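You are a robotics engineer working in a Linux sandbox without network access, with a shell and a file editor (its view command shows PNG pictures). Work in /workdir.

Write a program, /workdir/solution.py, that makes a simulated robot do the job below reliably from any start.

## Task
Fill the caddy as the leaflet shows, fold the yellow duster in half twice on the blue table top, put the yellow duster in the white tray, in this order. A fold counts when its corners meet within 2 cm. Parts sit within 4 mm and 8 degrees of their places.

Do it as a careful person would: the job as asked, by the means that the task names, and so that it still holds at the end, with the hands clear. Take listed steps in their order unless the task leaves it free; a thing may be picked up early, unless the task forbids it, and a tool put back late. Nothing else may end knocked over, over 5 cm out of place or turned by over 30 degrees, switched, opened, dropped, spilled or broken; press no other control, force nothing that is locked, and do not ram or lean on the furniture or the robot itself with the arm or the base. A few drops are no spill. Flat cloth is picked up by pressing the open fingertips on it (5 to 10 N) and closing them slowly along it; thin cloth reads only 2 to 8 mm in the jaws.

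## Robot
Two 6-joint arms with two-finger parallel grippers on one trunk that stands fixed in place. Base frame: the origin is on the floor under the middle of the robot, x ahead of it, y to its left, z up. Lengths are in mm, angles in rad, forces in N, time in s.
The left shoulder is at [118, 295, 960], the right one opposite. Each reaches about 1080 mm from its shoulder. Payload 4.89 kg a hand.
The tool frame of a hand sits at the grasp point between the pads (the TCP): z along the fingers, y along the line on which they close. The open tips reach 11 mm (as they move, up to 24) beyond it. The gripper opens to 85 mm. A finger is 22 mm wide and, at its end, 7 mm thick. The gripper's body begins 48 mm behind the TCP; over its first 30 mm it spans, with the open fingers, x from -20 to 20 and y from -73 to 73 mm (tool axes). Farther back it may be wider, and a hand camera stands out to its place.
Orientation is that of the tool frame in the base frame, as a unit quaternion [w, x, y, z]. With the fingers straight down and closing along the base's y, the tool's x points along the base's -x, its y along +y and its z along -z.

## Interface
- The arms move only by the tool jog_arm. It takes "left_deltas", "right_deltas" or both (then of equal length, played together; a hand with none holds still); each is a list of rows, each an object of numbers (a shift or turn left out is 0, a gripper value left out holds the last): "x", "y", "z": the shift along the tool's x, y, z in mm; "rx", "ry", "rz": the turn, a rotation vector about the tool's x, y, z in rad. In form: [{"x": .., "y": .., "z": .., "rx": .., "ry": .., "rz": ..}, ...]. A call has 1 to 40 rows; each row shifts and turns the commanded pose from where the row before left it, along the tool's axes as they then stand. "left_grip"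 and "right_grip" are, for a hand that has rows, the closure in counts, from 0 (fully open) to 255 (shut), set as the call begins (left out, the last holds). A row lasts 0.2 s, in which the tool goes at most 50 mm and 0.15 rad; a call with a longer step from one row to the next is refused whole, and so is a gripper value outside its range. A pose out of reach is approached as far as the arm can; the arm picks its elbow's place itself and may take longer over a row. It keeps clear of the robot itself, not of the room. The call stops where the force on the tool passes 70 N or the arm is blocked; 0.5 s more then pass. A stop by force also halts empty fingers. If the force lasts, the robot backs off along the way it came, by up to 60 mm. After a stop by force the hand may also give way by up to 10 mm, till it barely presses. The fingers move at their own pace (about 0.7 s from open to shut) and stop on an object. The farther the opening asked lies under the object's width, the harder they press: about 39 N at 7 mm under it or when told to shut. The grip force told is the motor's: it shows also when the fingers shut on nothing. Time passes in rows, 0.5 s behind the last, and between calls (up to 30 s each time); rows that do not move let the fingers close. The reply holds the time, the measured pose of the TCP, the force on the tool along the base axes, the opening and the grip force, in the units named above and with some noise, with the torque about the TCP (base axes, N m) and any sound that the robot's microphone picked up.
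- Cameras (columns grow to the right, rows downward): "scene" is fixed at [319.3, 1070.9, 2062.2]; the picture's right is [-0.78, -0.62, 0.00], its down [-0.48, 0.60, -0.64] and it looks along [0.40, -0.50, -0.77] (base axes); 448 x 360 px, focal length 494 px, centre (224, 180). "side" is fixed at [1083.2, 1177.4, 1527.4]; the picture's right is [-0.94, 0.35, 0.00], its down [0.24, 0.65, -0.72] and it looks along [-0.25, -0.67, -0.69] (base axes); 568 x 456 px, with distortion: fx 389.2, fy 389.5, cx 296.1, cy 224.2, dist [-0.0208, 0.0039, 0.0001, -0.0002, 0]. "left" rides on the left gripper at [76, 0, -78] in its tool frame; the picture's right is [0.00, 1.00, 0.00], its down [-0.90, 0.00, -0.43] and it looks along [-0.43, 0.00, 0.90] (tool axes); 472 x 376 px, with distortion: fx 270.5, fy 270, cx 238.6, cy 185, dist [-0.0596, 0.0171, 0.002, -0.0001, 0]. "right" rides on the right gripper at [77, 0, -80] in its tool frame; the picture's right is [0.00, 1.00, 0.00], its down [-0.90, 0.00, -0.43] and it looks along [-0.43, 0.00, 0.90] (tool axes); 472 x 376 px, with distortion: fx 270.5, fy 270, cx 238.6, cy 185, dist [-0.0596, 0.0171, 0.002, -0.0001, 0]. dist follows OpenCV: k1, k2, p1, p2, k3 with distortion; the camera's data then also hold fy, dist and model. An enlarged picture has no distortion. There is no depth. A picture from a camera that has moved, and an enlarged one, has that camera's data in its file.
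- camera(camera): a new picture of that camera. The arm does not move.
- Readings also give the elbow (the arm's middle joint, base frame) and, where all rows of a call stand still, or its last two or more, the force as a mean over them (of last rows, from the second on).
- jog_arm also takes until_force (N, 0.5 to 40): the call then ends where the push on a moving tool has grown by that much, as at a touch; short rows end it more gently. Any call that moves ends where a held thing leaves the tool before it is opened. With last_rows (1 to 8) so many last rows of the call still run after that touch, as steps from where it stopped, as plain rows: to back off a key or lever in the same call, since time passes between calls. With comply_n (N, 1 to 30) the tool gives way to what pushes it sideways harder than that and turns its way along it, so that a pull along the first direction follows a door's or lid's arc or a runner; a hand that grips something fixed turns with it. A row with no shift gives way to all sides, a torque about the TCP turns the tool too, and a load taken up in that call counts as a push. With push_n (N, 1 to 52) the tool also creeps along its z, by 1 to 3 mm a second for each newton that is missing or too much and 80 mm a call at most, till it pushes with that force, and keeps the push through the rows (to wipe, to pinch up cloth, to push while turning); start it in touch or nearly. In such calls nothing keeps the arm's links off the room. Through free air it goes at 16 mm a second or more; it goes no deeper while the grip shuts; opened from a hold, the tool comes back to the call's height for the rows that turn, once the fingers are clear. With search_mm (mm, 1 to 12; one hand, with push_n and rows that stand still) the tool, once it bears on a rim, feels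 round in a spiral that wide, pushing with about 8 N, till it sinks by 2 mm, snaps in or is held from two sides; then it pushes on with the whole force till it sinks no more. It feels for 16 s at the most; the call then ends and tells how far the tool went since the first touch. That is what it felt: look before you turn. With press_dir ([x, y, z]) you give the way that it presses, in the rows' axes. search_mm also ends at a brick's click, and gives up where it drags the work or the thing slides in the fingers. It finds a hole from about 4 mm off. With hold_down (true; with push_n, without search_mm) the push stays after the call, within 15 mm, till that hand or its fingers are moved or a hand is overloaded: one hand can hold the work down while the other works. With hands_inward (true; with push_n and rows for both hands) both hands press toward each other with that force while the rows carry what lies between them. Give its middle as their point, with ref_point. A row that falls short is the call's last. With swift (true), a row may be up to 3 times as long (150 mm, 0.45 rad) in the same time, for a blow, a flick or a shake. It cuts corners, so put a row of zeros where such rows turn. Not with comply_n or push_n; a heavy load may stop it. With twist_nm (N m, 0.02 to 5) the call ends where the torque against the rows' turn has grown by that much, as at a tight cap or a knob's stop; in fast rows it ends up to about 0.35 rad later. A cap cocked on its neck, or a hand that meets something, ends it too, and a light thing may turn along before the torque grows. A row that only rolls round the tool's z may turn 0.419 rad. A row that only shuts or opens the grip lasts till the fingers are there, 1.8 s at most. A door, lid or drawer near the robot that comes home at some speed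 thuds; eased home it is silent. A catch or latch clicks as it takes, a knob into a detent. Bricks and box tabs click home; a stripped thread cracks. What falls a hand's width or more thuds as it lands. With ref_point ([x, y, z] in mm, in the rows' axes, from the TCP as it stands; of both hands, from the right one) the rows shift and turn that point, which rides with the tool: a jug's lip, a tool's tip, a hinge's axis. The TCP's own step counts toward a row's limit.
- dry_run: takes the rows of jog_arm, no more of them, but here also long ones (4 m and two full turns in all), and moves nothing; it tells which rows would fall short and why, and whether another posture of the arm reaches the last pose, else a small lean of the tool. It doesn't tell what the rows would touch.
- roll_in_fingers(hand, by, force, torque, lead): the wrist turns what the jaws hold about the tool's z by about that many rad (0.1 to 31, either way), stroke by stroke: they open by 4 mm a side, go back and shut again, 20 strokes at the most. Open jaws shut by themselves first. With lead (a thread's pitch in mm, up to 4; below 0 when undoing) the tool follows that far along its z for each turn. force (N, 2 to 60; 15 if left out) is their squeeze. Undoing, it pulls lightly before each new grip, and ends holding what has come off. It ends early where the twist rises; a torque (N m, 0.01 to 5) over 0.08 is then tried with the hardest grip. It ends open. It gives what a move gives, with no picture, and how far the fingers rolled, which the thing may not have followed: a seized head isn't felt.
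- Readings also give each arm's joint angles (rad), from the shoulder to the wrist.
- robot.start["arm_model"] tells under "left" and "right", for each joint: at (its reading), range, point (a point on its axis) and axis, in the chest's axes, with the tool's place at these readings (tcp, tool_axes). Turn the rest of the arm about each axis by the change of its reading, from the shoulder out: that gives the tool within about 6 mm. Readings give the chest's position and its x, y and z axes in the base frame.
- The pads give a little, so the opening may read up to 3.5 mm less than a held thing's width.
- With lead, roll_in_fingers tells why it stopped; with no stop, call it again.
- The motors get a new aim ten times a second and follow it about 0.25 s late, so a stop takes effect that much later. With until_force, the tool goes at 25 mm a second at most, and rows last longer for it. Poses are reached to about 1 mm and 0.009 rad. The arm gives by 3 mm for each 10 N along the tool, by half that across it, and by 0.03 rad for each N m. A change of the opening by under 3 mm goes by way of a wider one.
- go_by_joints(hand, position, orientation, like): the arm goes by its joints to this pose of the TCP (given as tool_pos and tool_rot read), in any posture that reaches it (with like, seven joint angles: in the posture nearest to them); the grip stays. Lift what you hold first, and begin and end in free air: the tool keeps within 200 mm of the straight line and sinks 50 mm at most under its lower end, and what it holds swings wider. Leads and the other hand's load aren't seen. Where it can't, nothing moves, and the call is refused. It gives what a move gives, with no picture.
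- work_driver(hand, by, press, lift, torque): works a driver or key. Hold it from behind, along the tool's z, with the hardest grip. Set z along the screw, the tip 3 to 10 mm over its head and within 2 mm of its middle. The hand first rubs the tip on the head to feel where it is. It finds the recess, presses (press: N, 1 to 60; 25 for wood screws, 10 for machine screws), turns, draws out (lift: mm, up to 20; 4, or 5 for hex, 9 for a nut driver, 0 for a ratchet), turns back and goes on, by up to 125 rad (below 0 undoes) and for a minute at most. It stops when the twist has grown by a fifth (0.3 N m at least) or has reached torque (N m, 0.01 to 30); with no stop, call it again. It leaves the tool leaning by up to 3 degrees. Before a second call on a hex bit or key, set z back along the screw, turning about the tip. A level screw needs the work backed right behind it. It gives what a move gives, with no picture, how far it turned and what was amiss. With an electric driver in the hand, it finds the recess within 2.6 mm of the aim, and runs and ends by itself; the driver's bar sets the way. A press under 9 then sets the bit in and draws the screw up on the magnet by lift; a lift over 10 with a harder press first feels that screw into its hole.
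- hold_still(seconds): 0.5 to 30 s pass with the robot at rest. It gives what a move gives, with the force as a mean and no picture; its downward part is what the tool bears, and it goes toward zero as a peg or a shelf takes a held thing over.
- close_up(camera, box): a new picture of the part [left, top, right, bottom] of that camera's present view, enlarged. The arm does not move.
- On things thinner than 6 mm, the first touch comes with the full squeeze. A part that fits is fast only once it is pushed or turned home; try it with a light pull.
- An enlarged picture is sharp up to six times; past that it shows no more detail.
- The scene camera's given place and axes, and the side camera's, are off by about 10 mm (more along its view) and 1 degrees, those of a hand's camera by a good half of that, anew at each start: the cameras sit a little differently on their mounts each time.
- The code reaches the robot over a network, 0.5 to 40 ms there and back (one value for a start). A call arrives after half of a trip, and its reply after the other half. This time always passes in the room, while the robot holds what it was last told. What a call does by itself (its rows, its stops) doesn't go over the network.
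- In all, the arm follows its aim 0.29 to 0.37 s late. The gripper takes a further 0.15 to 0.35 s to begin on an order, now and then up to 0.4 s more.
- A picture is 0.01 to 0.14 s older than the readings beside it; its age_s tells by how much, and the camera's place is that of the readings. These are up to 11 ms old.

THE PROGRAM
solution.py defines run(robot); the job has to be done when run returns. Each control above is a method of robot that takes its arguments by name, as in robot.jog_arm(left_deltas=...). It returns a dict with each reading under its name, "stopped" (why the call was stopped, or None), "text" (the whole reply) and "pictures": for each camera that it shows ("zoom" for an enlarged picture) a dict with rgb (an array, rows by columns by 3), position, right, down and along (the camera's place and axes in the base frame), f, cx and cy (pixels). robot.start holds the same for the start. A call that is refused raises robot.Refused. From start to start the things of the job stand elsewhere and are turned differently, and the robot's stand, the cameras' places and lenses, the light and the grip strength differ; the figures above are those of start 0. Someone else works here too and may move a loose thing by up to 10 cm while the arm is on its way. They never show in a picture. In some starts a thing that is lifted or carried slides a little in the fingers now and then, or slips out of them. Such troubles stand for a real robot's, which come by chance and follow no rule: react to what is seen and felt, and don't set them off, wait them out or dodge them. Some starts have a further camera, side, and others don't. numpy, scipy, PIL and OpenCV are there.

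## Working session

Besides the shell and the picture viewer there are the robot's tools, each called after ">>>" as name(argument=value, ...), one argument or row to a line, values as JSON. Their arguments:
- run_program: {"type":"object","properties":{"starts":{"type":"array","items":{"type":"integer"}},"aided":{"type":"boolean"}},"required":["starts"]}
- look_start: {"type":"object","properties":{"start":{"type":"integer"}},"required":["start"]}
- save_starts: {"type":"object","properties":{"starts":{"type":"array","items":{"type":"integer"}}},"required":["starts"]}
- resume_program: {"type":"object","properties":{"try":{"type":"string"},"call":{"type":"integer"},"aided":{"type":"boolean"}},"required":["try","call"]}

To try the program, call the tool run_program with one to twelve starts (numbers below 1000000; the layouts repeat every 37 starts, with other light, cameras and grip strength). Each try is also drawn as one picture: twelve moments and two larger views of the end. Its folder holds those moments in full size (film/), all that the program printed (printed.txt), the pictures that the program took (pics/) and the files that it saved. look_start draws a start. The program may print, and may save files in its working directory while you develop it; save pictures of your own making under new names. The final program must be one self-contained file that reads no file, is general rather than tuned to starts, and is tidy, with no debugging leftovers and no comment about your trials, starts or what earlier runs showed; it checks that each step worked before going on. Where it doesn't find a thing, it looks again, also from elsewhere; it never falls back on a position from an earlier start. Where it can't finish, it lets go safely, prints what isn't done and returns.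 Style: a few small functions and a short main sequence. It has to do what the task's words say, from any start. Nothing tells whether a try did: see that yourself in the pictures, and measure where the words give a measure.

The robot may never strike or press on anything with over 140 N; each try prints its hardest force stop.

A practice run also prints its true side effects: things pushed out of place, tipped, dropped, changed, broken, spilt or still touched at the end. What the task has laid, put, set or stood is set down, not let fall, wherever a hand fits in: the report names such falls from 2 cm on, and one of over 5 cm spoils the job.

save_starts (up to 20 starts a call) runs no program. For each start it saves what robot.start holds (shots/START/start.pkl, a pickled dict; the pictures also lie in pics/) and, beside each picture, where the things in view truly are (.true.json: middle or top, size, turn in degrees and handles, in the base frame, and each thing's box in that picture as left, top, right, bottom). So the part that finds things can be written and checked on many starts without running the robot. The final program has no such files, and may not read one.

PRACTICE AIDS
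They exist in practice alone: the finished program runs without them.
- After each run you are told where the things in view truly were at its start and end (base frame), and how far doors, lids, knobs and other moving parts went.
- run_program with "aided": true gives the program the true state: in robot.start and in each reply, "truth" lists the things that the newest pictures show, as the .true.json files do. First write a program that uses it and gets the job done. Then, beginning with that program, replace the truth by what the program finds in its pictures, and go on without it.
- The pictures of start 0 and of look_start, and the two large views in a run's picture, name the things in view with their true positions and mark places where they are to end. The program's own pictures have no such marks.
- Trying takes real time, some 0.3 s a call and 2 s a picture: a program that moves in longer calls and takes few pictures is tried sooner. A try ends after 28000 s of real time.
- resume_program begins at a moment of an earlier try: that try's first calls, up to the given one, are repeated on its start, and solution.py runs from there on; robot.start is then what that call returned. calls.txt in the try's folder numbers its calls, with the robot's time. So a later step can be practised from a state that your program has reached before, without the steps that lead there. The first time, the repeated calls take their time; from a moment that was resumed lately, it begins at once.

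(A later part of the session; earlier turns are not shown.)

View /workdir/view/a.png

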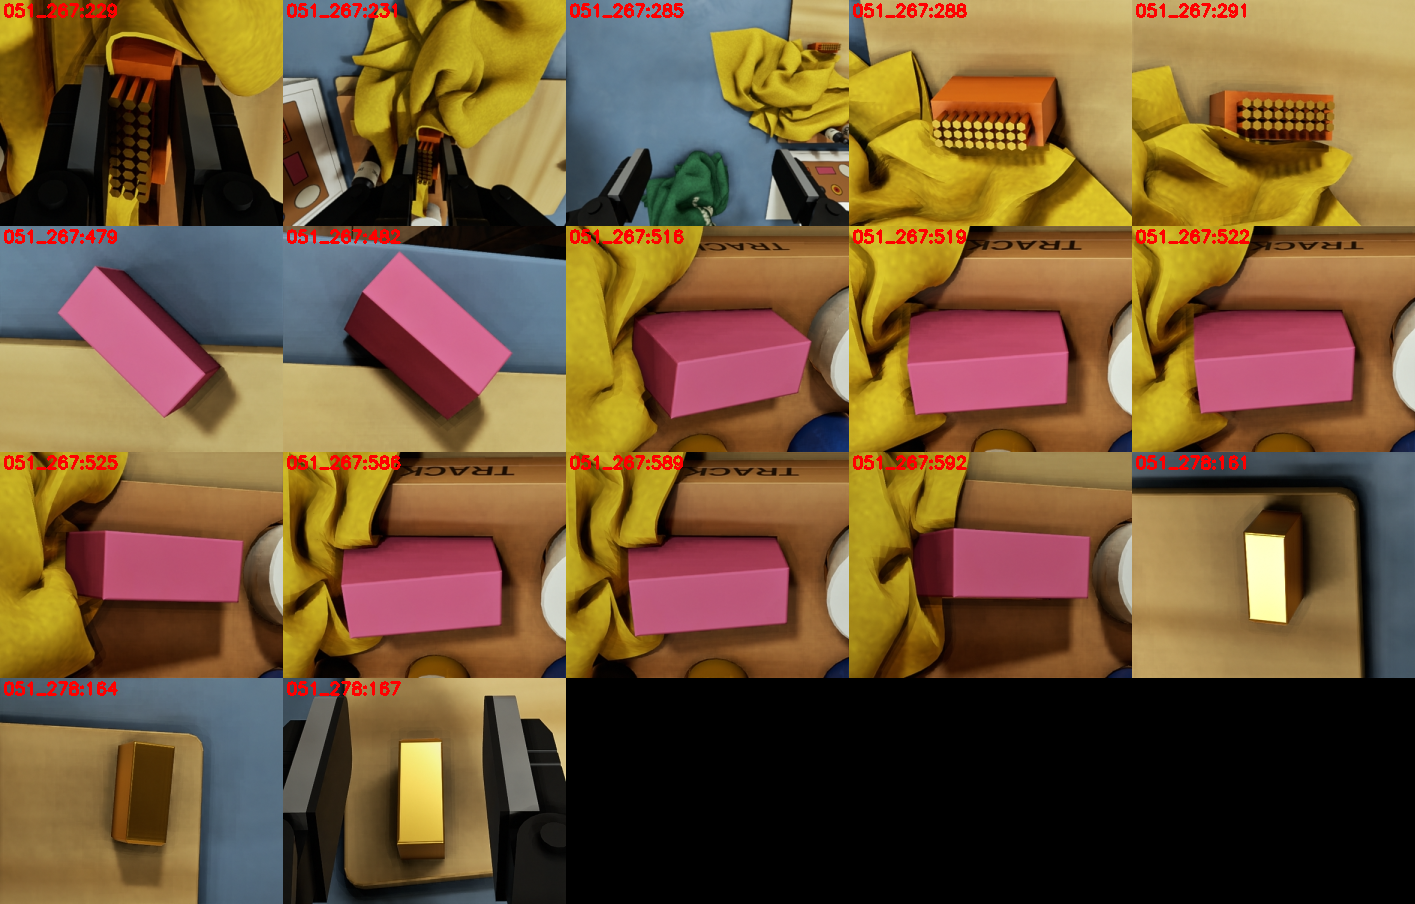

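```bash
cd /workdir; wc -l src/*.py; cat src/80_caddy.py
```

```text
   104 src/10_geom.py
   177 src/20_arm.py
   113 src/30_view.py
   158 src/40_shapes.py
   156 src/50_room.py
   100 src/60_parts.py
   141 src/70_plan.py
   142 src/75_look.py
   188 src/80_caddy.py
   181 src/85_hands.py
    75 src/87_lanes.py
    91 src/88_outline.py
   236 src/90_duster.py
    29 src/99_main.py
    84 src/base.py
    99 src/kin0.py
  2074 total


# ---------------------------------------------------------------- filling the caddy

def pick(arm, room, part, plan, views):
    """Look once more from just above the part, then take it."""
    travel(arm, Skyline(room, PARTS), shifted(plan.start @ plan.hold, HOVER * Z), opening=plan.pick_opening)
    view = snap(arm, middle_of(part), 40 + part.shape.height)
    seen, edges = fit_edges(part.shape, plan.start, [view], (3, 2, 1.5), (2, 2, 0, 0, 0, 0.05))
    if edges < 0.35 or norm(at(seen) - at(plan.start)) > 3:
        raise Trouble(f"the {part.name} has moved")
    target = fit_edges(part.shape, plan.start, views + [view], (2, 1.5), FLAT)[0] @ plan.hold
    arm.settle_at(shifted(target, HOVER * Z))
    if arm.go(target, until_force=6) and at(arm.pose)[2] > at(target)[2] + 2:
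        raise Trouble(f"the fingers met something on their way to the {part.name}")
    arm.settle_at(target)
    part.pose = None
    arm.grip(0)
    if abs(arm.opening + 1.5 - plan.width) > 4:
        raise Trouble(f"the fingers did not close on the {part.name}")


def seen_hold(arm, part, hold):
    """The tool's pose on the held part: as it was, unless the hand's camera clearly shows that the part has slid."""
    tool, pads = arm.pose, pose(10 * Z)
    held = tool @ np.linalg.inv(hold)
    view = snap(arm, middle_of(part, held), 25 + part.shape.height)
    fits = []
    for drop, turn in grid([0, 4, 8, 12], [0, -0.12, 0.12]):
        slid = shifted(tool, -drop * Z) @ pads @ pose(turn=turn * Y) @ np.linalg.inv(hold @ pads)
        T, edges = fit_edges(part.shape, slid, [view], (3, 2, 1.5, 1, 1), (3, 0.3, 3, 0, 0.1, 0), tool[:3, :3])
        step = step_between(held @ hold @ pads, T @ hold @ pads)
        slide = norm(step[:3]) + 40 * norm(step[3:])
        fits.append((edges - 0.015 * slide + 0.05 * (slide < 5), edges, slide, T))
    _, edges, slide, T = max(fits, key=lambda fit: fit[0])
    return np.linalg.inv(T) @ tool if edges > 0.4 and slide > 8 else hold


def lower(arm, target):
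    """Lower the hand gently to the target and a little beyond, till something bears."""
    arm.go(shifted(target, -8 * Z), speed=12, until_force=4)


def release(arm, part, plan):
    arm.grip(plan.place_opening)
    part.pose, part.leads = plan.goal, [plan.goal]
    arm.go(shifted(arm.pose, HOVER * Z), speed=100)


def carry_to(arm, room, part, plan, height):
    """Bring the held part to this height above its goal."""
    load = carry(np.linalg.inv(plan.hold), part.shape.skin[:400])
    travel(arm, Skyline(room, PARTS), shifted(plan.goal @ plan.hold, height * Z), load)
    plan.hold = seen_hold(arm, part, plan.hold)


def insert(arm, room, part, plan):
    """Put the held part in its hole, feeling for the hole where the part bears on its rim."""
    goal_on_caddy = np.linalg.inv(room.caddy) @ plan.goal
    for _ in range(3):
        carry_to(arm, room, part, plan, CADDY.depth + 22)
        held = carry(arm.pose @ np.linalg.inv(plan.hold), part.shape.corners)
        track_caddy(room, [snap(arm).without([held])], room.caddy)
        plan.goal = room.caddy @ goal_on_caddy
        target = plan.goal @ plan.hold
        arm.settle_at(shifted(target, (CADDY.depth + 5) * Z))
        lower(arm, target)
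        if 9 < at(arm.pose)[2] - at(target)[2] < CADDY.depth + 8:
            arm.grip(None, push_n=8, search_mm=3, press_dir=(-arm.pose[2, :3]).tolist())
        if at(arm.pose)[2] - at(target)[2] < 9:
            return release(arm, part, plan)
        arm.go(shifted(arm.pose, 20 * Z), speed=100)
    raise Trouble(f"the {part.name} does not go into its hole")


def in_its_hole(room, part):
    hole = hole_of(room.caddy, part)
    upright = abs(part.pose[2, 2]) > 0.99 and (part.pose[2, 2] > 0 or not part.shape.ends_differ)
    return upright and norm(middle_of(part) - middle_of(part, hole)) < 4


def seen_seated(arm, room, part):
    """Whether the part is seen from two sides to sit in its hole."""
    views = [close_look(arm, room, part, (-100, side, 210)) for side in (-80, 80)]
    part.pose, edges = fit_edges(part.shape, part.pose, views, (5, 3, 2, 1.5), (2, 2, 1, 0.02, 0.02, 0.02), ground=room.ground)
    track_caddy(room, [view.without([carry(part.pose, part.shape.corners)]) for view in views], room.caddy)
    return edges > 0.5 and in_its_hole(room, part)


def put_aside(arm, room, part, views, away_from):
    """Stand the part on a free spot, or else lay it there with its top toward the robot; false if neither can be done."""
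    spots = free_spots(room, [other for other in PARTS if other is not part], at(part.pose))
    spots = spots[norm(spots - away_from) > 110][:40:13]
    ways = [shifted(room.table, -at(room.table)) @ pose(turn=tilt * Y) @ pose(turn=turn * Z)
            for tilt, turn in grid([0, -np.pi / 2], [0] if part.shape.round else [0, np.pi / 2])]
    plans = (plan_transfer(arm, room, part, goal) for way in ways for goal in laid_down(room, part.shape, spots, way)[0])
    plan = next(filter(None, plans), None)
    if plan:
        pick(arm, room, part, plan, views)
        carry_to(arm, room, part, plan, 22)
        lower(arm, plan.goal @ plan.hold)
        release(arm, part, plan)
    return plan is not None


def make_room(arm, room, part):
    """Move the loose part that stands nearest to this one out of the way; false if none is near or can be taken."""
    distance = lambda other: norm(middle_of(other) - middle_of(part))
    loose = [other for other in PARTS if other is not part and not other.placed and other.leads]
    return any(put_aside(arm, room, other, inspect(arm, room, other), middle_of(part))
               for other in sorted(loose, key=distance) if distance(other) < 90)


def advance(arm, room, part):
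    """Put the part in its hole or, where that takes more than one grasp, get one step nearer to it."""
    views = inspect(arm, room, part)
    part.placed = in_its_hole(room, part)
    if part.placed:
        return
    plan = plan_transfer(arm, room, part, hole_of(room.caddy, part))
    if not plan or (plan.cost > 9 and part.pose[2, 2] < 0.7):
        if put_aside(arm, room, part, views, at(room.caddy)):
            return
    if plan:
        pick(arm, room, part, plan, views)
        insert(arm, room, part, plan)
        part.placed = seen_seated(arm, room, part)
    elif not make_room(arm, room, part):
        raise Trouble(f"the {part.name} cannot be got at")


def let_go(arm, room):
    """Put what the hand still holds on a free spot, and raise the hand."""
    if arm.holds:
        arm.go(shifted(arm.pose, 30 * Z), speed=100)
        spot = free_spots(room, PARTS, at(arm.pose))[0]
        travel(arm, Skyline(room, PARTS), shifted(arm.pose, spot + 130 * Z - at(arm.pose)), grid([-30, 30], [-30, 30], [90]))
        arm.go(shifted(arm.pose, -130 * Z), speed=25, until_force=4)
    arm.grip(arm.opening + 10)
    arm.go(shifted(arm.pose, 60 * Z), speed=100)


def beside_duster(room, part):
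    return part.pose is not None and room.chart.cell * room.chart.read(depth_in(~room.duster), middle_of(part)[None])[0] < 45


def shift_duster(arm, room):
    """Take the crumpled duster by its middle and set it down farther from the board, off what it touches or hides."""
    middle = room.chart.points[room.duster].mean(axis=0)
    away = level(middle - at(room.board))
    start = grips(room, (middle + 15 * away)[None], np.cross(Z, away))
    way = [start + np.r_[by * away + z * Z, 0, 0] for by, z in ((0, 0), (0, 80), (95, 70), (80, 15))]
    room.duster = np.zeros_like(room.duster)
    sky = Skyline(room, PARTS)
    paths, _ = easiest(sky, [(0, [arm], way)])
    travel(arm, sky, approach(arm, paths[arm][0])[0])
    pinch(paths, 70, ANY_LAYERS)
    follow(paths, 1, speed=90)
    let_loose([arm], 70)


def fill_hole(arm, room, part):
    """Work at the part till it sits in its hole; after each mishap, clear the hand and look over the table anew."""
    misses = 0
    for _ in range(10):
        try:
            advance(arm, room, part)
        except Trouble as trouble:
            print(trouble)
            misses = 0 if part.leads else misses + 1
            with suppress(Trouble):
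                let_go(arm, room)
                if room.duster.any() and (misses in (2, 4) or beside_duster(room, part)):
                    shift_duster(arm, room)
            with suppress(Trouble):
                survey(arm, room, whole_table=misses % 2 == 1)
        if part.placed or misses > 5:
            break
    if part.placed:
        part.pose = hole_of(room.caddy, part)
    return part.placed


def fill_caddy(arm, room):
    """Put the parts in their holes in the leaflet's order; returns what is not done."""
    with suppress(Trouble):
        survey(arm, room)
    return [f"the {part.name} is not in the caddy" for part in PARTS if not fill_hole(arm, room, part)]
```

```bash
cd /workdir; cat src/75_look.py src/99_main.py; cat exp.py
```

```text
# ---------------------------------------------------------------- looking round

def go_to_look(arm, table, target, offset, turn=0, sky=None):
    """Aim the camera at the target from this offset in the table's axes, or from as near to there as the arm gets."""
    eye = target + table[:3, :3] @ offset
    for _ in range(40):
        T = sight_pose(eye, target, bearing(axis(table, 0)) + turn)
        if not arm.reaches(T):
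            eye = eye + 15 * level(arm.shoulder - eye)
        elif sky and sky.hand_gap(arm, T, FULLY_OPEN, 12) < 20:
            eye = eye + 12 * Z - 6 * axis(table, 0)
        else:
            break
    opening = None if arm.holds else FULLY_OPEN
    if sky:
        travel(arm, sky, T, opening=opening, speed=240)
    else:
        arm.go(T, opening=opening, speed=240)


def look(arm, table, target, offset, turn=0, width=None, sky=None):
    go_to_look(arm, table, target, offset, turn, sky)
    return snap(arm, target if width else None, width)


def park(arm):
    arm.go(frame(np.array([440, 450 * arm.side, 1100]), -X, -Z), speed=240)


def find_table(robot, arms):
    """The table's rough pose from the fixed cameras; if they don't show it, again with the arms drawn back."""
    pictures = robot.start["pictures"]
    names = [name for name in pictures if name not in ("left", "right")]
    for _ in range(2):
        in_the_way = np.concatenate([arm.links(arm.pose) for arm in arms])
        views = [View(pictures[name], in_the_way=in_the_way) for name in names]
        table, match = find_rectangle(views, "table", TABLE_HALF + 20, Chart(pose((600, 0, TABLE_HEIGHT)), (1300, 1500), 20))
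        if match > 0.2:
            return facing_away(table)
        for arm in arms:
            park(arm)
        pictures = {name: robot.camera(camera=name)["pictures"][name] for name in names}
    raise Trouble("the blue table was not found")


def best_caddy(views, table):
    finds = [find_caddy(view, table) for view in views if view.shows["wood"].mean() > 0.04]
    return max(finds, key=lambda find: find[1], default=(table, 0))


def overview(arm, table):
    """Pictures of the whole table from high up, and the pose of the caddy in them."""
    views = []
    for x, ys in ((-150, (-390, -130, 130, 390)), (-50, (260, 0, -260))):
        views += [look(arm, table, carry(table, [(x, y, 0)])[0], (-130, 0, 470)) for y in ys]
        caddy, match = best_caddy(views[-len(ys):], table)
        if match > 22:
            return views, caddy
    raise Trouble("the caddy was not found")


def explore(arm, table):
    """Calibrate the hand's camera on the caddy's holes, and find the big things on the table."""
    views, caddy = overview(arm, table)
    stands = (((-30, 110, 270), -1.3), ((-10, 0, 290), 0), ((-30, -110, 270), 1.3), ((-150, 0, 250), 0))
    near = [look(arm, caddy, at(caddy), offset, turn, 190) for offset, turn in stands]
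    views += [look(arm, caddy, carry(caddy, [(-40, y, 0)])[0], (-30, 0, 300)) for y in (-130, 130)]
    caddy, edges = fit_edges(CADDY, caddy, near + views, (12, 12, 9, 9, 6, 6, 4, 3, 2, 1.5, 1.5), (30, 30, 30, 0, 0, 0.1), calibrate=True)
    if fit_edges(CADDY, caddy, near, (1.5,), np.zeros(6))[1] < 0.5:
        raise Trouble("the camera could not be calibrated on the caddy")
    table = shifted(table, (at(caddy)[2] - CADDY.height - BOARD_HEIGHT - at(table)[2]) * Z)
    room = Room(locate(views, "table", TABLE_HALF, Chart(table, TABLE_HALF + 200, 10)))
    room.caddy = caddy
    room.board = locate(views, "wood", BOARD_HALF, Chart(shifted(room.table, BOARD_HEIGHT * Z), TABLE_HALF, 6))
    room.tray = locate(views, "white", TRAY_HALF, Chart(shifted(room.table, TRAY_HEIGHT * Z), TABLE_HALF, 6))
    room.map_duster(views)
    room.map_clutter(views)
    return room


def track_caddy(room, views, start):
    """Fit the caddy anew, from this pose, to the rims that the parts leave in sight; they move along with it."""
    placed = [part for part in PARTS if part.placed]
    views = [view.without([carry(hole_of(start, part), part.shape.corners.clip([-99, -99, CADDY.depth], None))
                           for part in placed]) for view in views]
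    caddy, edges = fit_edges(CADDY, start, views, (6, 4, 3, 2, 1.5, 1.5), (3, 3, 0, 0, 0, 0.01))
    if edges > 0.45 and norm(carry(caddy, CADDY.points) - carry(room.caddy, CADDY.points)).max() > 1.5:
        room.caddy = caddy
        for part in placed:
            part.pose = hole_of(caddy, part)
    return edges > 0.45


def survey(arm, room, whole_table=False):
    """Look over the board and its surroundings, or over the whole table, and find the parts that are still loose."""
    middle = 0 if whole_table else local(room.table, at(room.board))[1] - 40
    front = [(-200, y, -110) for y in np.arange(-450, 451, 180) if whole_table or abs(y) < 300]
    back = [(-100 + 60 * whole_table, y, -10) for y in np.arange(420, -421, -210) if whole_table or abs(y) < 300]
    sky = Skyline(room, PARTS)
    views = [look(arm, room.table, carry(room.table, [(x, middle + y, 0)])[0], (lean, 0, 320), sky=sky)
             for x, y, lean in front + back]
    if not track_caddy(room, views, room.caddy):
        track_caddy(room, views, best_caddy(views, room.table)[0])
    room.map_duster(views)
    for view in views:
        room.weigh(view)
    for part in sorted(PARTS, key=lambda part: (not part.placed, PLAINEST_FIRST.index(part.shape.colours[0]))):
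        if not part.placed:
            fits = search(room, part, views)
            part.leads = [T for score, _, T in fits[:3] if score > 0.14]
            part.pose = part.leads[0] if part.leads else None
        for view in views if part.pose is not None else ():
            explain(view, part)


def close_look(arm, room, part, offset):
    """An enlarged picture of the part, without the parts that stand in front of it."""
    middle = middle_of(part)
    view = look(arm, room.table, middle, offset, width=55 + 0.7 * part.shape.height, sky=Skyline(room, PARTS))
    nearer = lambda other: norm((middle_of(other) - at(view.camera))[:2]) < norm((middle - at(view.camera))[:2])
    view = view.without([carry(other.pose, other.shape.corners) for other in PARTS if other.placed and nearer(other)])
    room.weigh(view)
    return view


def inspect(arm, room, part):
    """Follow the part's leads till enlarged pictures show it, and fit its pose to them; returns the pictures."""
    for part.pose in part.leads:
        views = []
        for offset in ((-90, 70, 220), (10, -70, 230), (-100, -50, 210)):
            views.append(close_look(arm, room, part, offset))
            if len(views) > 1:
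                spots = middle_of(part) + grid(range(-15, 16, 3), range(-15, 16, 3), [0])
                poses = [part.pose, *likely_poses(room, part.shape, views, spots)]
                _, edges, T = best_fit(room, part.shape, views, poses, 12)
                if edges > 0.5:
                    part.pose, part.leads = T, [T]
                    return views
    part.pose, part.leads = None, []
    raise Trouble(f"the {part.name} was not found")


# ---------------------------------------------------------------- the job

def find_room(robot, arms):
    """Find the table, put the nearer arm first and park the other, and let the nearer one look round."""
    table = find_table(robot, arms)
    arms.sort(key=lambda arm: norm(arm.shoulder - at(table)))
    park(arms[1])
    with suppress(Trouble):
        return explore(arms[0], table)
    arms[0].mount_error = np.eye(4)
    return explore(arms[0], shifted(table, -40 * axis(table, 0)))


def run(robot):
    readings = dict(robot.start)
    arms = [Arm(robot, name, readings) for name in ("left", "right")]
    try:
        room = find_room(robot, arms)
    except Trouble as trouble:
        print(f"Not done: all of the job, as {trouble}")
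        return
    not_done = fill_caddy(arms[0], room)
    not_done += fold_and_put_away(arms, room)
    for arm in arms:
        with suppress(Trouble):
            park(arm)
    print("Not done: " + "; ".join(not_done) if not_done else "Done")

_MOST = 40; G.most = 99
_after('see_duster', lambda d, *a: _R.t > 1650 and (_ for _ in ()).throw(_Enough()))
_after('shift_duster', lambda r, arm, room: _R and log('shifted', _R.truth.get('yellow duster', {}).get('centre')))
_after('fill_caddy', lambda r, arm, room: log('CADDY DONE', r, *[p.name[:9] + ':' + _err(p) for p in PARTS if not _err(p).startswith('ok')]))
```

```bash
cd /workdir; cat src/20_arm.py src/70_plan.py
```

```text
# ---------------------------------------------------------------- arms

UPPER_ARM, FOREARM, WRIST_OFFSET, WRIST_LINK, TOOL_LENGTH = 425, 392, 134, 100, 242
REACH = 803
MOST_ROLL = 2.95
FULLY_OPEN = 85


def finger_tip(opening):
    """How far the fingers reach beyond the TCP."""
    return 24 - 13 * (opening / FULLY_OPEN) ** 2.7


def finger_points(opening):
    """Points on the skin of the two fingers and their links (2 x n x 3), in the tool frame."""
    tip, pad = finger_tip(opening), opening / 2
    cuts = np.array([(tip, pad, pad + 7, 11), (tip - 7, pad, pad + 13, 11), (tip - 37, pad, pad + 17, 11),
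                     (tip - 47, 0.8 * pad + 2, pad + 31, 19), (-48, 0, 52 + 0.5 * pad, 20), (-90, 0, 63 + 0.2 * pad, 20)])
    cuts = np.concatenate([np.linspace(a, b, n) for a, b, n in zip(cuts, cuts[1:], (2, 5, 3, 4, 4))])
    across, along = np.array([(a, b) for a, b in grid([-1, -0.5, 0, 0.5, 1], [0, 0.33, 0.67, 1]) if abs(a) == 1 or b % 1 == 0]).T
    z, inner, outer, half = cuts.T[..., None]
    finger = np.stack(np.broadcast_arrays(half * across, inner + along * (outer - inner), z), axis=-1).reshape(-1, 3)
    return np.array([finger, finger * [1, -1, 1]])


HAND_BODY = np.concatenate([
    grid(np.linspace(66, 98, 3), [-14, 0, 14], [-118, -100, -80]),
    grid([-54, -36, 40], [-17, 0, 17], [-124, -103, -82]),
    [np.r_[40 * heading(a)[:2], z] for a, z in grid(np.arange(12) * np.pi / 6, np.arange(-230, -90, 19))]])


class Arm:
    """One arm: its latest readings, its kinematics and its hand camera."""

    def __init__(self, robot, name, readings):
        self.robot, self.name, self.readings = robot, name, readings
        self.side = 1 if name == "left" else -1
        self.shoulder = np.array(robot.start["arm_model"][name]["point"][0]) + robot.start["chest position"]
        self.lens = lens = robot.start["pictures"][name]
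        self.camera_in_tool = np.linalg.inv(self.pose) @ frame(lens["position"], lens["right"], lens["along"])
        self.mount_error, self.balance = np.eye(4), None

    @property
    def pose(self):
        return pose(self.readings[self.name + "_tool_pos"],
                    Rotation.from_quat(np.roll(self.readings[self.name + "_tool_rot"], -1)).as_rotvec())

    @property
    def opening(self):
        return self.readings[self.name + "_grip_width"]

    @property
    def holds(self):
        return self.readings[self.name + "_gripper_force"] > 10 and self.opening > 0.3

    @property
    def force(self):
        return np.array(self.readings[self.name + "_ft_force"])

    @property
    def torque(self):
        return np.array(self.readings[self.name + "_ft_torque"])

    def wrist(self, tcp, z):
        """Normal of the arm's plane, direction of the last wrist link, and that link's inner end."""
        centre = tcp - TOOL_LENGTH * z - self.shoulder
        swing = bearing(centre) + self.side * np.arcsin(np.minimum(1, WRIST_OFFSET / norm(centre[..., :2])))
        normal = heading(swing + np.pi / 2)
        link = unit(np.cross(z, normal))
        return normal, link, centre - WRIST_LINK * link + self.side * WRIST_OFFSET * normal

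    def roll(self, T):
        _, link, _ = self.wrist(at(T), axis(T, 2))
        return np.arctan2(dot(axis(T, 2), np.cross(link, axis(T, 0))), -dot(link, axis(T, 0)))

    def rolled(self, tcp, z, roll):
        """The tool pose with this position, finger direction and angle of the last joint."""
        _, link, _ = self.wrist(tcp, z)
        return frame(tcp, np.sin(roll)[..., None] * np.cross(z, link) - np.cos(roll)[..., None] * link, z)

    def reaches(self, T):
        normal, _, inner = self.wrist(at(T), axis(T, 2))
        outward = dot(inner, np.cross(normal, Z))
        return (norm(inner) < REACH) & (outward > 120) & (np.abs(self.roll(T)) < MOST_ROLL)

    def links(self, T):
        """Centres of balls of about 50 mm radius that fill the wrist and the forearm."""
        normal, link, inner = self.wrist(at(T), axis(T, 2))
        span = np.minimum(norm(inner), UPPER_ARM + FOREARM - 1)[..., None]
        ahead = (UPPER_ARM ** 2 - FOREARM ** 2 + span ** 2) / (2 * span)
        elbow = ahead * unit(inner) + np.sqrt(UPPER_ARM ** 2 - ahead ** 2) * np.cross(unit(inner), normal)
        joint = inner - self.side * WRIST_OFFSET * normal
        balls = [joint + s * link for s in (0, 50, 100)] + [inner + self.side * s * normal for s in (-80, -35, 15)]
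        balls += [inner + t * (elbow - inner) for t in np.linspace(0.12, 1, 8)]
        return np.stack(balls, axis=-2) + self.shoulder

    def between(self, A, B, count):
        """Poses from A to B on a straight line, with the last joint turning evenly within its range."""
        t = np.arange(1, count + 1) / count
        blend = lambda a, b: a + np.multiply.outer(t, b - a)
        return self.rolled(blend(at(A), at(B)), unit(blend(axis(A, 2), axis(B, 2))), blend(self.roll(A), self.roll(B)))

    def rows_needed(self, A, B, speed):
        turns = Rotation.from_matrix(np.r_[[A], self.between(A, B, 20)][:, :3, :3])
        fastest = 20 * (turns[:-1].inv() * turns[1:]).magnitude().max()
        return int(max(norm(at(B) - at(A)) / (0.2 * speed), fastest / 0.135)) + 1

    def within_reach(self, T):
        """The pose, drawn toward the shoulder as far as it takes to reach it."""
        poses = shifted(T, np.outer(np.arange(0, 200, 5), level(self.shoulder - at(T))))
        return poses[np.argmax(self.reaches(poses))]

    def go(self, *path, **options):
        return move({self: path}, **options)

    def settle_at(self, T, **options):
        """Go to T and trim away what is left of the error."""
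        for _ in range(3):
            self.go(T, **options)
            error = step_between(self.pose, T)
            if norm(error[:3]) < 0.6 and norm(error[3:]) < 0.007:
                break

    def grip(self, opening, **options):
        jog({self: [np.zeros(6)] * options.pop("rows", 1)}, opening=opening, **options)


def as_deltas(rows, first=0):
    """Up to 40 rows of each arm, in the form that the robot takes."""
    return {arm.name + "_deltas": [dict(zip(("x", "y", "z", "rx", "ry", "rz"), map(float, step)))
                                   for step in steps[first:first + 40]] for arm, steps in rows.items()}


def jog(rows, opening=None, **options):
    """Play rows of steps on one or both arms. True if the call ended at a touch that was asked for."""
    first = next(iter(rows))
    for start in range(0, len(rows[first]), 40):
        grips = {arm.name + "_grip": int(np.clip(255 - 3 * opening, 0, 255)) for arm in rows} if opening is not None else {}
        try:
            first.readings.update(first.robot.jog_arm(**as_deltas(rows, start), **(grips if start == 0 else {}), **options))
        except first.robot.Refused as refusal:
            raise Trouble(f"a move was refused: {refusal}")
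        stop = first.readings["stopped"]
        if stop and "as much as was asked" not in stop and ("search_mm" not in options or "left the tool" in stop):
            raise Trouble(f"a move {stop}")
        if stop:
            return True
    return False


def rows_along(paths, speed=None):
    """Rows that take one or both arms through equally many poses in step: at this speed, or else three to a pose."""
    trail = {arm: [arm.pose] for arm in paths}
    for goals in zip(*paths.values()):
        count = max(arm.rows_needed(trail[arm][-1], goal, speed) for arm, goal in zip(paths, goals)) if speed else 3
        for arm, goal in zip(paths, goals):
            trail[arm] += list(arm.between(trail[arm][-1], goal, count))
    return {arm: [step_between(A, B) for A, B in zip(poses, poses[1:])] for arm, poses in trail.items()}


def move(paths, speed=200, **options):
    rows = rows_along(paths, speed)
    if "until_force" not in options:
        rows = {arm: r + [np.zeros(6)] for arm, r in rows.items()}
    touched = jog(rows, **options)
    if not touched and any(norm(at(arm.pose) - at(path[-1])) > 20 for arm, path in paths.items()):
        raise Trouble("a move fell short")
    return touched


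def can_move(paths):
    """Whether the robot's own dry run finds the paths free."""
    robot = next(iter(paths)).robot
    try:
        return "fall short" not in robot.dry_run(**as_deltas(rows_along(paths)))["text"]
    except robot.Refused:
        return False


# ---------------------------------------------------------------- keeping clear, and choosing a grasp

HOVER, WALL_HEIGHT = 70, 2000

# Room beside the part for each finger, room to keep round the fingers, and the cost of making do with that
BERTHS = ((8, 6, 0), (5.5, 3.5, 1.5), (13, 3.5, 2), (4, 2, 4))


class Skyline:
    """How high the table is built up at each spot, with these parts on it."""

    def __init__(self, room, parts):
        self.chart, self.base, self.grown = room.fine, at(room.table)[2], {}
        behind = np.maximum.accumulate(room.clutter)
        piles = [np.minimum(2.5 * room.chart.cell * depth + foot * (depth > 0), top)
                 for depth, foot, top in ((np.cumsum(behind, axis=0), 20, 290), (depth_in(room.duster), 5, 65))]
        points = self.chart.points
        rim = TRAY_HEIGHT * (np.abs(outside(local(room.tray, points), TRAY_HALF) + 3) < 4)
        self.heights = np.float32(np.max([room.chart.read(np.maximum(*piles), points), room.ground(points) - self.base, rim], axis=0))
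        self.heights[self.chart.own[..., 0] > TABLE_HALF[0] - 8] = WALL_HEIGHT
        for part in parts:
            if part.pose is not None:
                self.add(part.shape, part.pose)

    def add(self, shape, T):
        points = carry(T, np.r_[shape.skin, shape.edge_table[0]])
        cells = np.round(local(self.chart.pose, points)[:, :2] / self.chart.cell + self.chart.count).astype(int)
        np.maximum.at(self.heights, tuple(np.clip(cells, 0, 2 * self.chart.count).T), points[:, 2] - self.base)

    def top(self, points, margin):
        """The height of the highest thing within the margin round each point."""
        if margin not in self.grown:
            size = 2 * round(margin / self.chart.cell) + 1
            kind = cv2.MORPH_ELLIPSE if margin < 20 else cv2.MORPH_RECT
            self.grown[margin] = cv2.dilate(self.heights, cv2.getStructuringElement(kind, (size, size)))
        return self.base + self.chart.read(self.grown[margin], points)

    def gap(self, points, margin):
        return np.min(points[..., 2] - self.top(points, margin), axis=-1)

    def hand_gap(self, arm, poses, opening, margin):
        """For each pose, how far the arm could sink before it touches something."""
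        return np.min([self.gap(carry(poses, finger_points(opening).reshape(-1, 3)), margin),
                       self.gap(carry(poses, HAND_BODY), 14) - 6, self.gap(arm.links(poses), 50) - 55], axis=0)


def travel(arm, sky, goal, load=None, opening=None, speed=200, low=False):
    """Go up as far as is needed to pass over everything, then across, then down to the goal."""
    start = arm.pose
    lowest = max(0 if low else at(start)[2], at(goal)[2], 0 if load is not None else sky.base + 135)
    for height in lowest + np.arange(0, 300, 12):
        up, over = (arm.within_reach(shifted(T, (height - at(T)[2]) * Z)) for T in (start, goal))
        path = np.r_[[up], arm.between(up, over, 40)]
        gap = sky.hand_gap(arm, path, max(arm.opening, opening or 0), 12).min()
        if gap > 12 and (load is None or sky.gap(carry(path, load), 12).min() > 12):
            return arm.go(up, over, goal, speed=speed, opening=opening)
    raise Trouble("there is no free way")


def symmetries(shape):
    """The poses that lay the shape on itself."""
    turns = pose(turn=np.outer(np.arange(0, 6.2, np.pi / (12 if shape.round else 1)), Z))
    return turns if shape.ends_differ else np.r_[turns, turns @ pose(shape.height * Z, np.pi * X)]


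def grasps(shape):
    """For each pair of sides: the width, tool poses in the shape's frame that hold it there, and their costs."""
    widest = shape.rings[:, :2].max(axis=0)
    top = shape.rings[shape.rings[:, 0] > 0.9 * widest[0], 2].max()
    pad = grid(np.linspace(-10, 10, 7), [0], -np.arange(1.5, 35, 3))
    for side in range(1 if shape.round else 2):
        width, span, along = 2 * widest[1 - side], 3.3 if shape.round else widest[side], (X, Y)[side]
        offsets = np.arange(-4, 5) * (max(span, 10) / 4)
        pitch, offset, height = grid(np.arange(-12, 12) * np.pi / 12, offsets, np.arange(top, 0, -1.5 - top / 25)).T[..., None]
        fingers = np.sin(pitch) * along - np.cos(pitch) * Z
        tips = frame(offset * along + height * Z, np.cross(np.cross(Z, along), fingers), fingers)
        touch = carry(tips, pad)
        touching = (np.abs(touch @ along) < span) & (touch[..., 2] > 0) & (touch[..., 2] < top)
        count = np.maximum(touching.sum(axis=1), 1)
        centre = np.sum(touch * touching[..., None], axis=1) / count[:, None]
        lopsided = np.abs(touching @ pad[:, 0]) / count + np.abs(centre @ along) / 2
        costs = (8 if shape.round else 20) / count + 0.12 * lopsided + 0.02 * np.abs(centre[:, 2] - top / 2)
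        yield width, (tips @ pose(-finger_tip(width) * Z))[count > 4], costs[count > 4]


def posture_costs(arm, sky, poses, width):
    """What it costs the arm to take these poses; infinite where it plainly cannot."""
    costs = np.full(poses.shape[:-2], np.inf)
    steep = poses[..., 2, 2] < -0.48
    T = poses[steep]
    tips = grid([-11, 11], [-width / 2 - 9, width / 2 + 9], [finger_tip(width)])
    can = arm.reaches(T) & arm.reaches(shifted(T, HOVER * Z)) & (sky.gap(carry(T, tips), 0) > 1)
    costs[steep] = np.where(can, 3 * np.arccos(np.minimum(-T[:, 2, 2], 1)) ** 1.5 + 0.25 * np.abs(arm.roll(T)), np.inf)
    return costs


def berth_costs(arm, sky, poses, costs, width):
    """The costs with that of a tight spot added, and how wide to open the hand at each pose."""
    untried, openings, extra = np.isfinite(costs), np.zeros(costs.shape), np.full(costs.shape, np.inf)
    for room_for_finger, margin, cost in BERTHS:
        opening, fits = width + 2 * room_for_finger, untried.copy()
        fits[untried] = sky.hand_gap(arm, poses[untried], opening, margin) > 1.5
        extra[fits], openings[fits], untried = cost, opening, untried & ~fits
    return costs + extra, openings


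def plan_transfer(arm, room, part, goal):
    """The best way to take the part from where it is to the goal in one grasp, or None."""
    start = frame(at(part.pose), Z, axis(part.pose, 2)) if part.shape.round and part.pose[2, 2] < 0.98 else part.pose
    ends, skies, best = [T @ symmetries(part.shape) for T in (start, goal)], [], None
    for T in (start, goal):
        skies.append(Skyline(room, [other for other in PARTS if other is not part]))
        skies[-1].add(part.shape, T)
    for width, holds, costs in grasps(part.shape):
        postures = [posture_costs(arm, sky, end[:, None] @ holds, width) for sky, end in zip(skies, ends)]
        least = costs + postures[0].min(axis=0) + postures[1].min(axis=0)
        for batch in np.array_split(np.argsort(least), len(least) // 15):
            if least[batch[0]] >= (best.cost - 0.5 if best else np.inf):
                break
            (picking, pick_openings), (placing, place_openings) = (
                berth_costs(arm, sky, end[:, None] @ holds[batch], posture[:, batch], width)
                for sky, end, posture in zip(skies, ends, postures))
            total = costs[batch] + picking.min(axis=0) + placing.min(axis=0)
            k = total.argmin()
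            i, j = picking[:, k].argmin(), placing[:, k].argmin()
            if total[k] < (best.cost if best else np.inf):
                best = SimpleNamespace(cost=total[k], width=width, hold=holds[batch[k]], start=ends[0][i], goal=ends[1][j],
                                       pick_opening=pick_openings[i, k], place_opening=place_openings[j, k])
    return best


def free_spots(room, parts, near):
    """Bare, flat spots well away from these parts and all else, the nearest to a point first."""
    sky = Skyline(room, parts)
    spots = Chart(room.table, TABLE_HALF - 70, 15).points.reshape(-1, 3)
    spots[:, 2] = room.ground(spots)
    rim = np.abs(outside(local(room.board, spots), BOARD_HALF))
    spots = spots[(sky.top(spots, 50) < spots[:, 2] + 10) & (rim > 40) & ~room.on(spots, "caddy", "tray")]
    return spots[np.argsort(norm(spots - near))]
```

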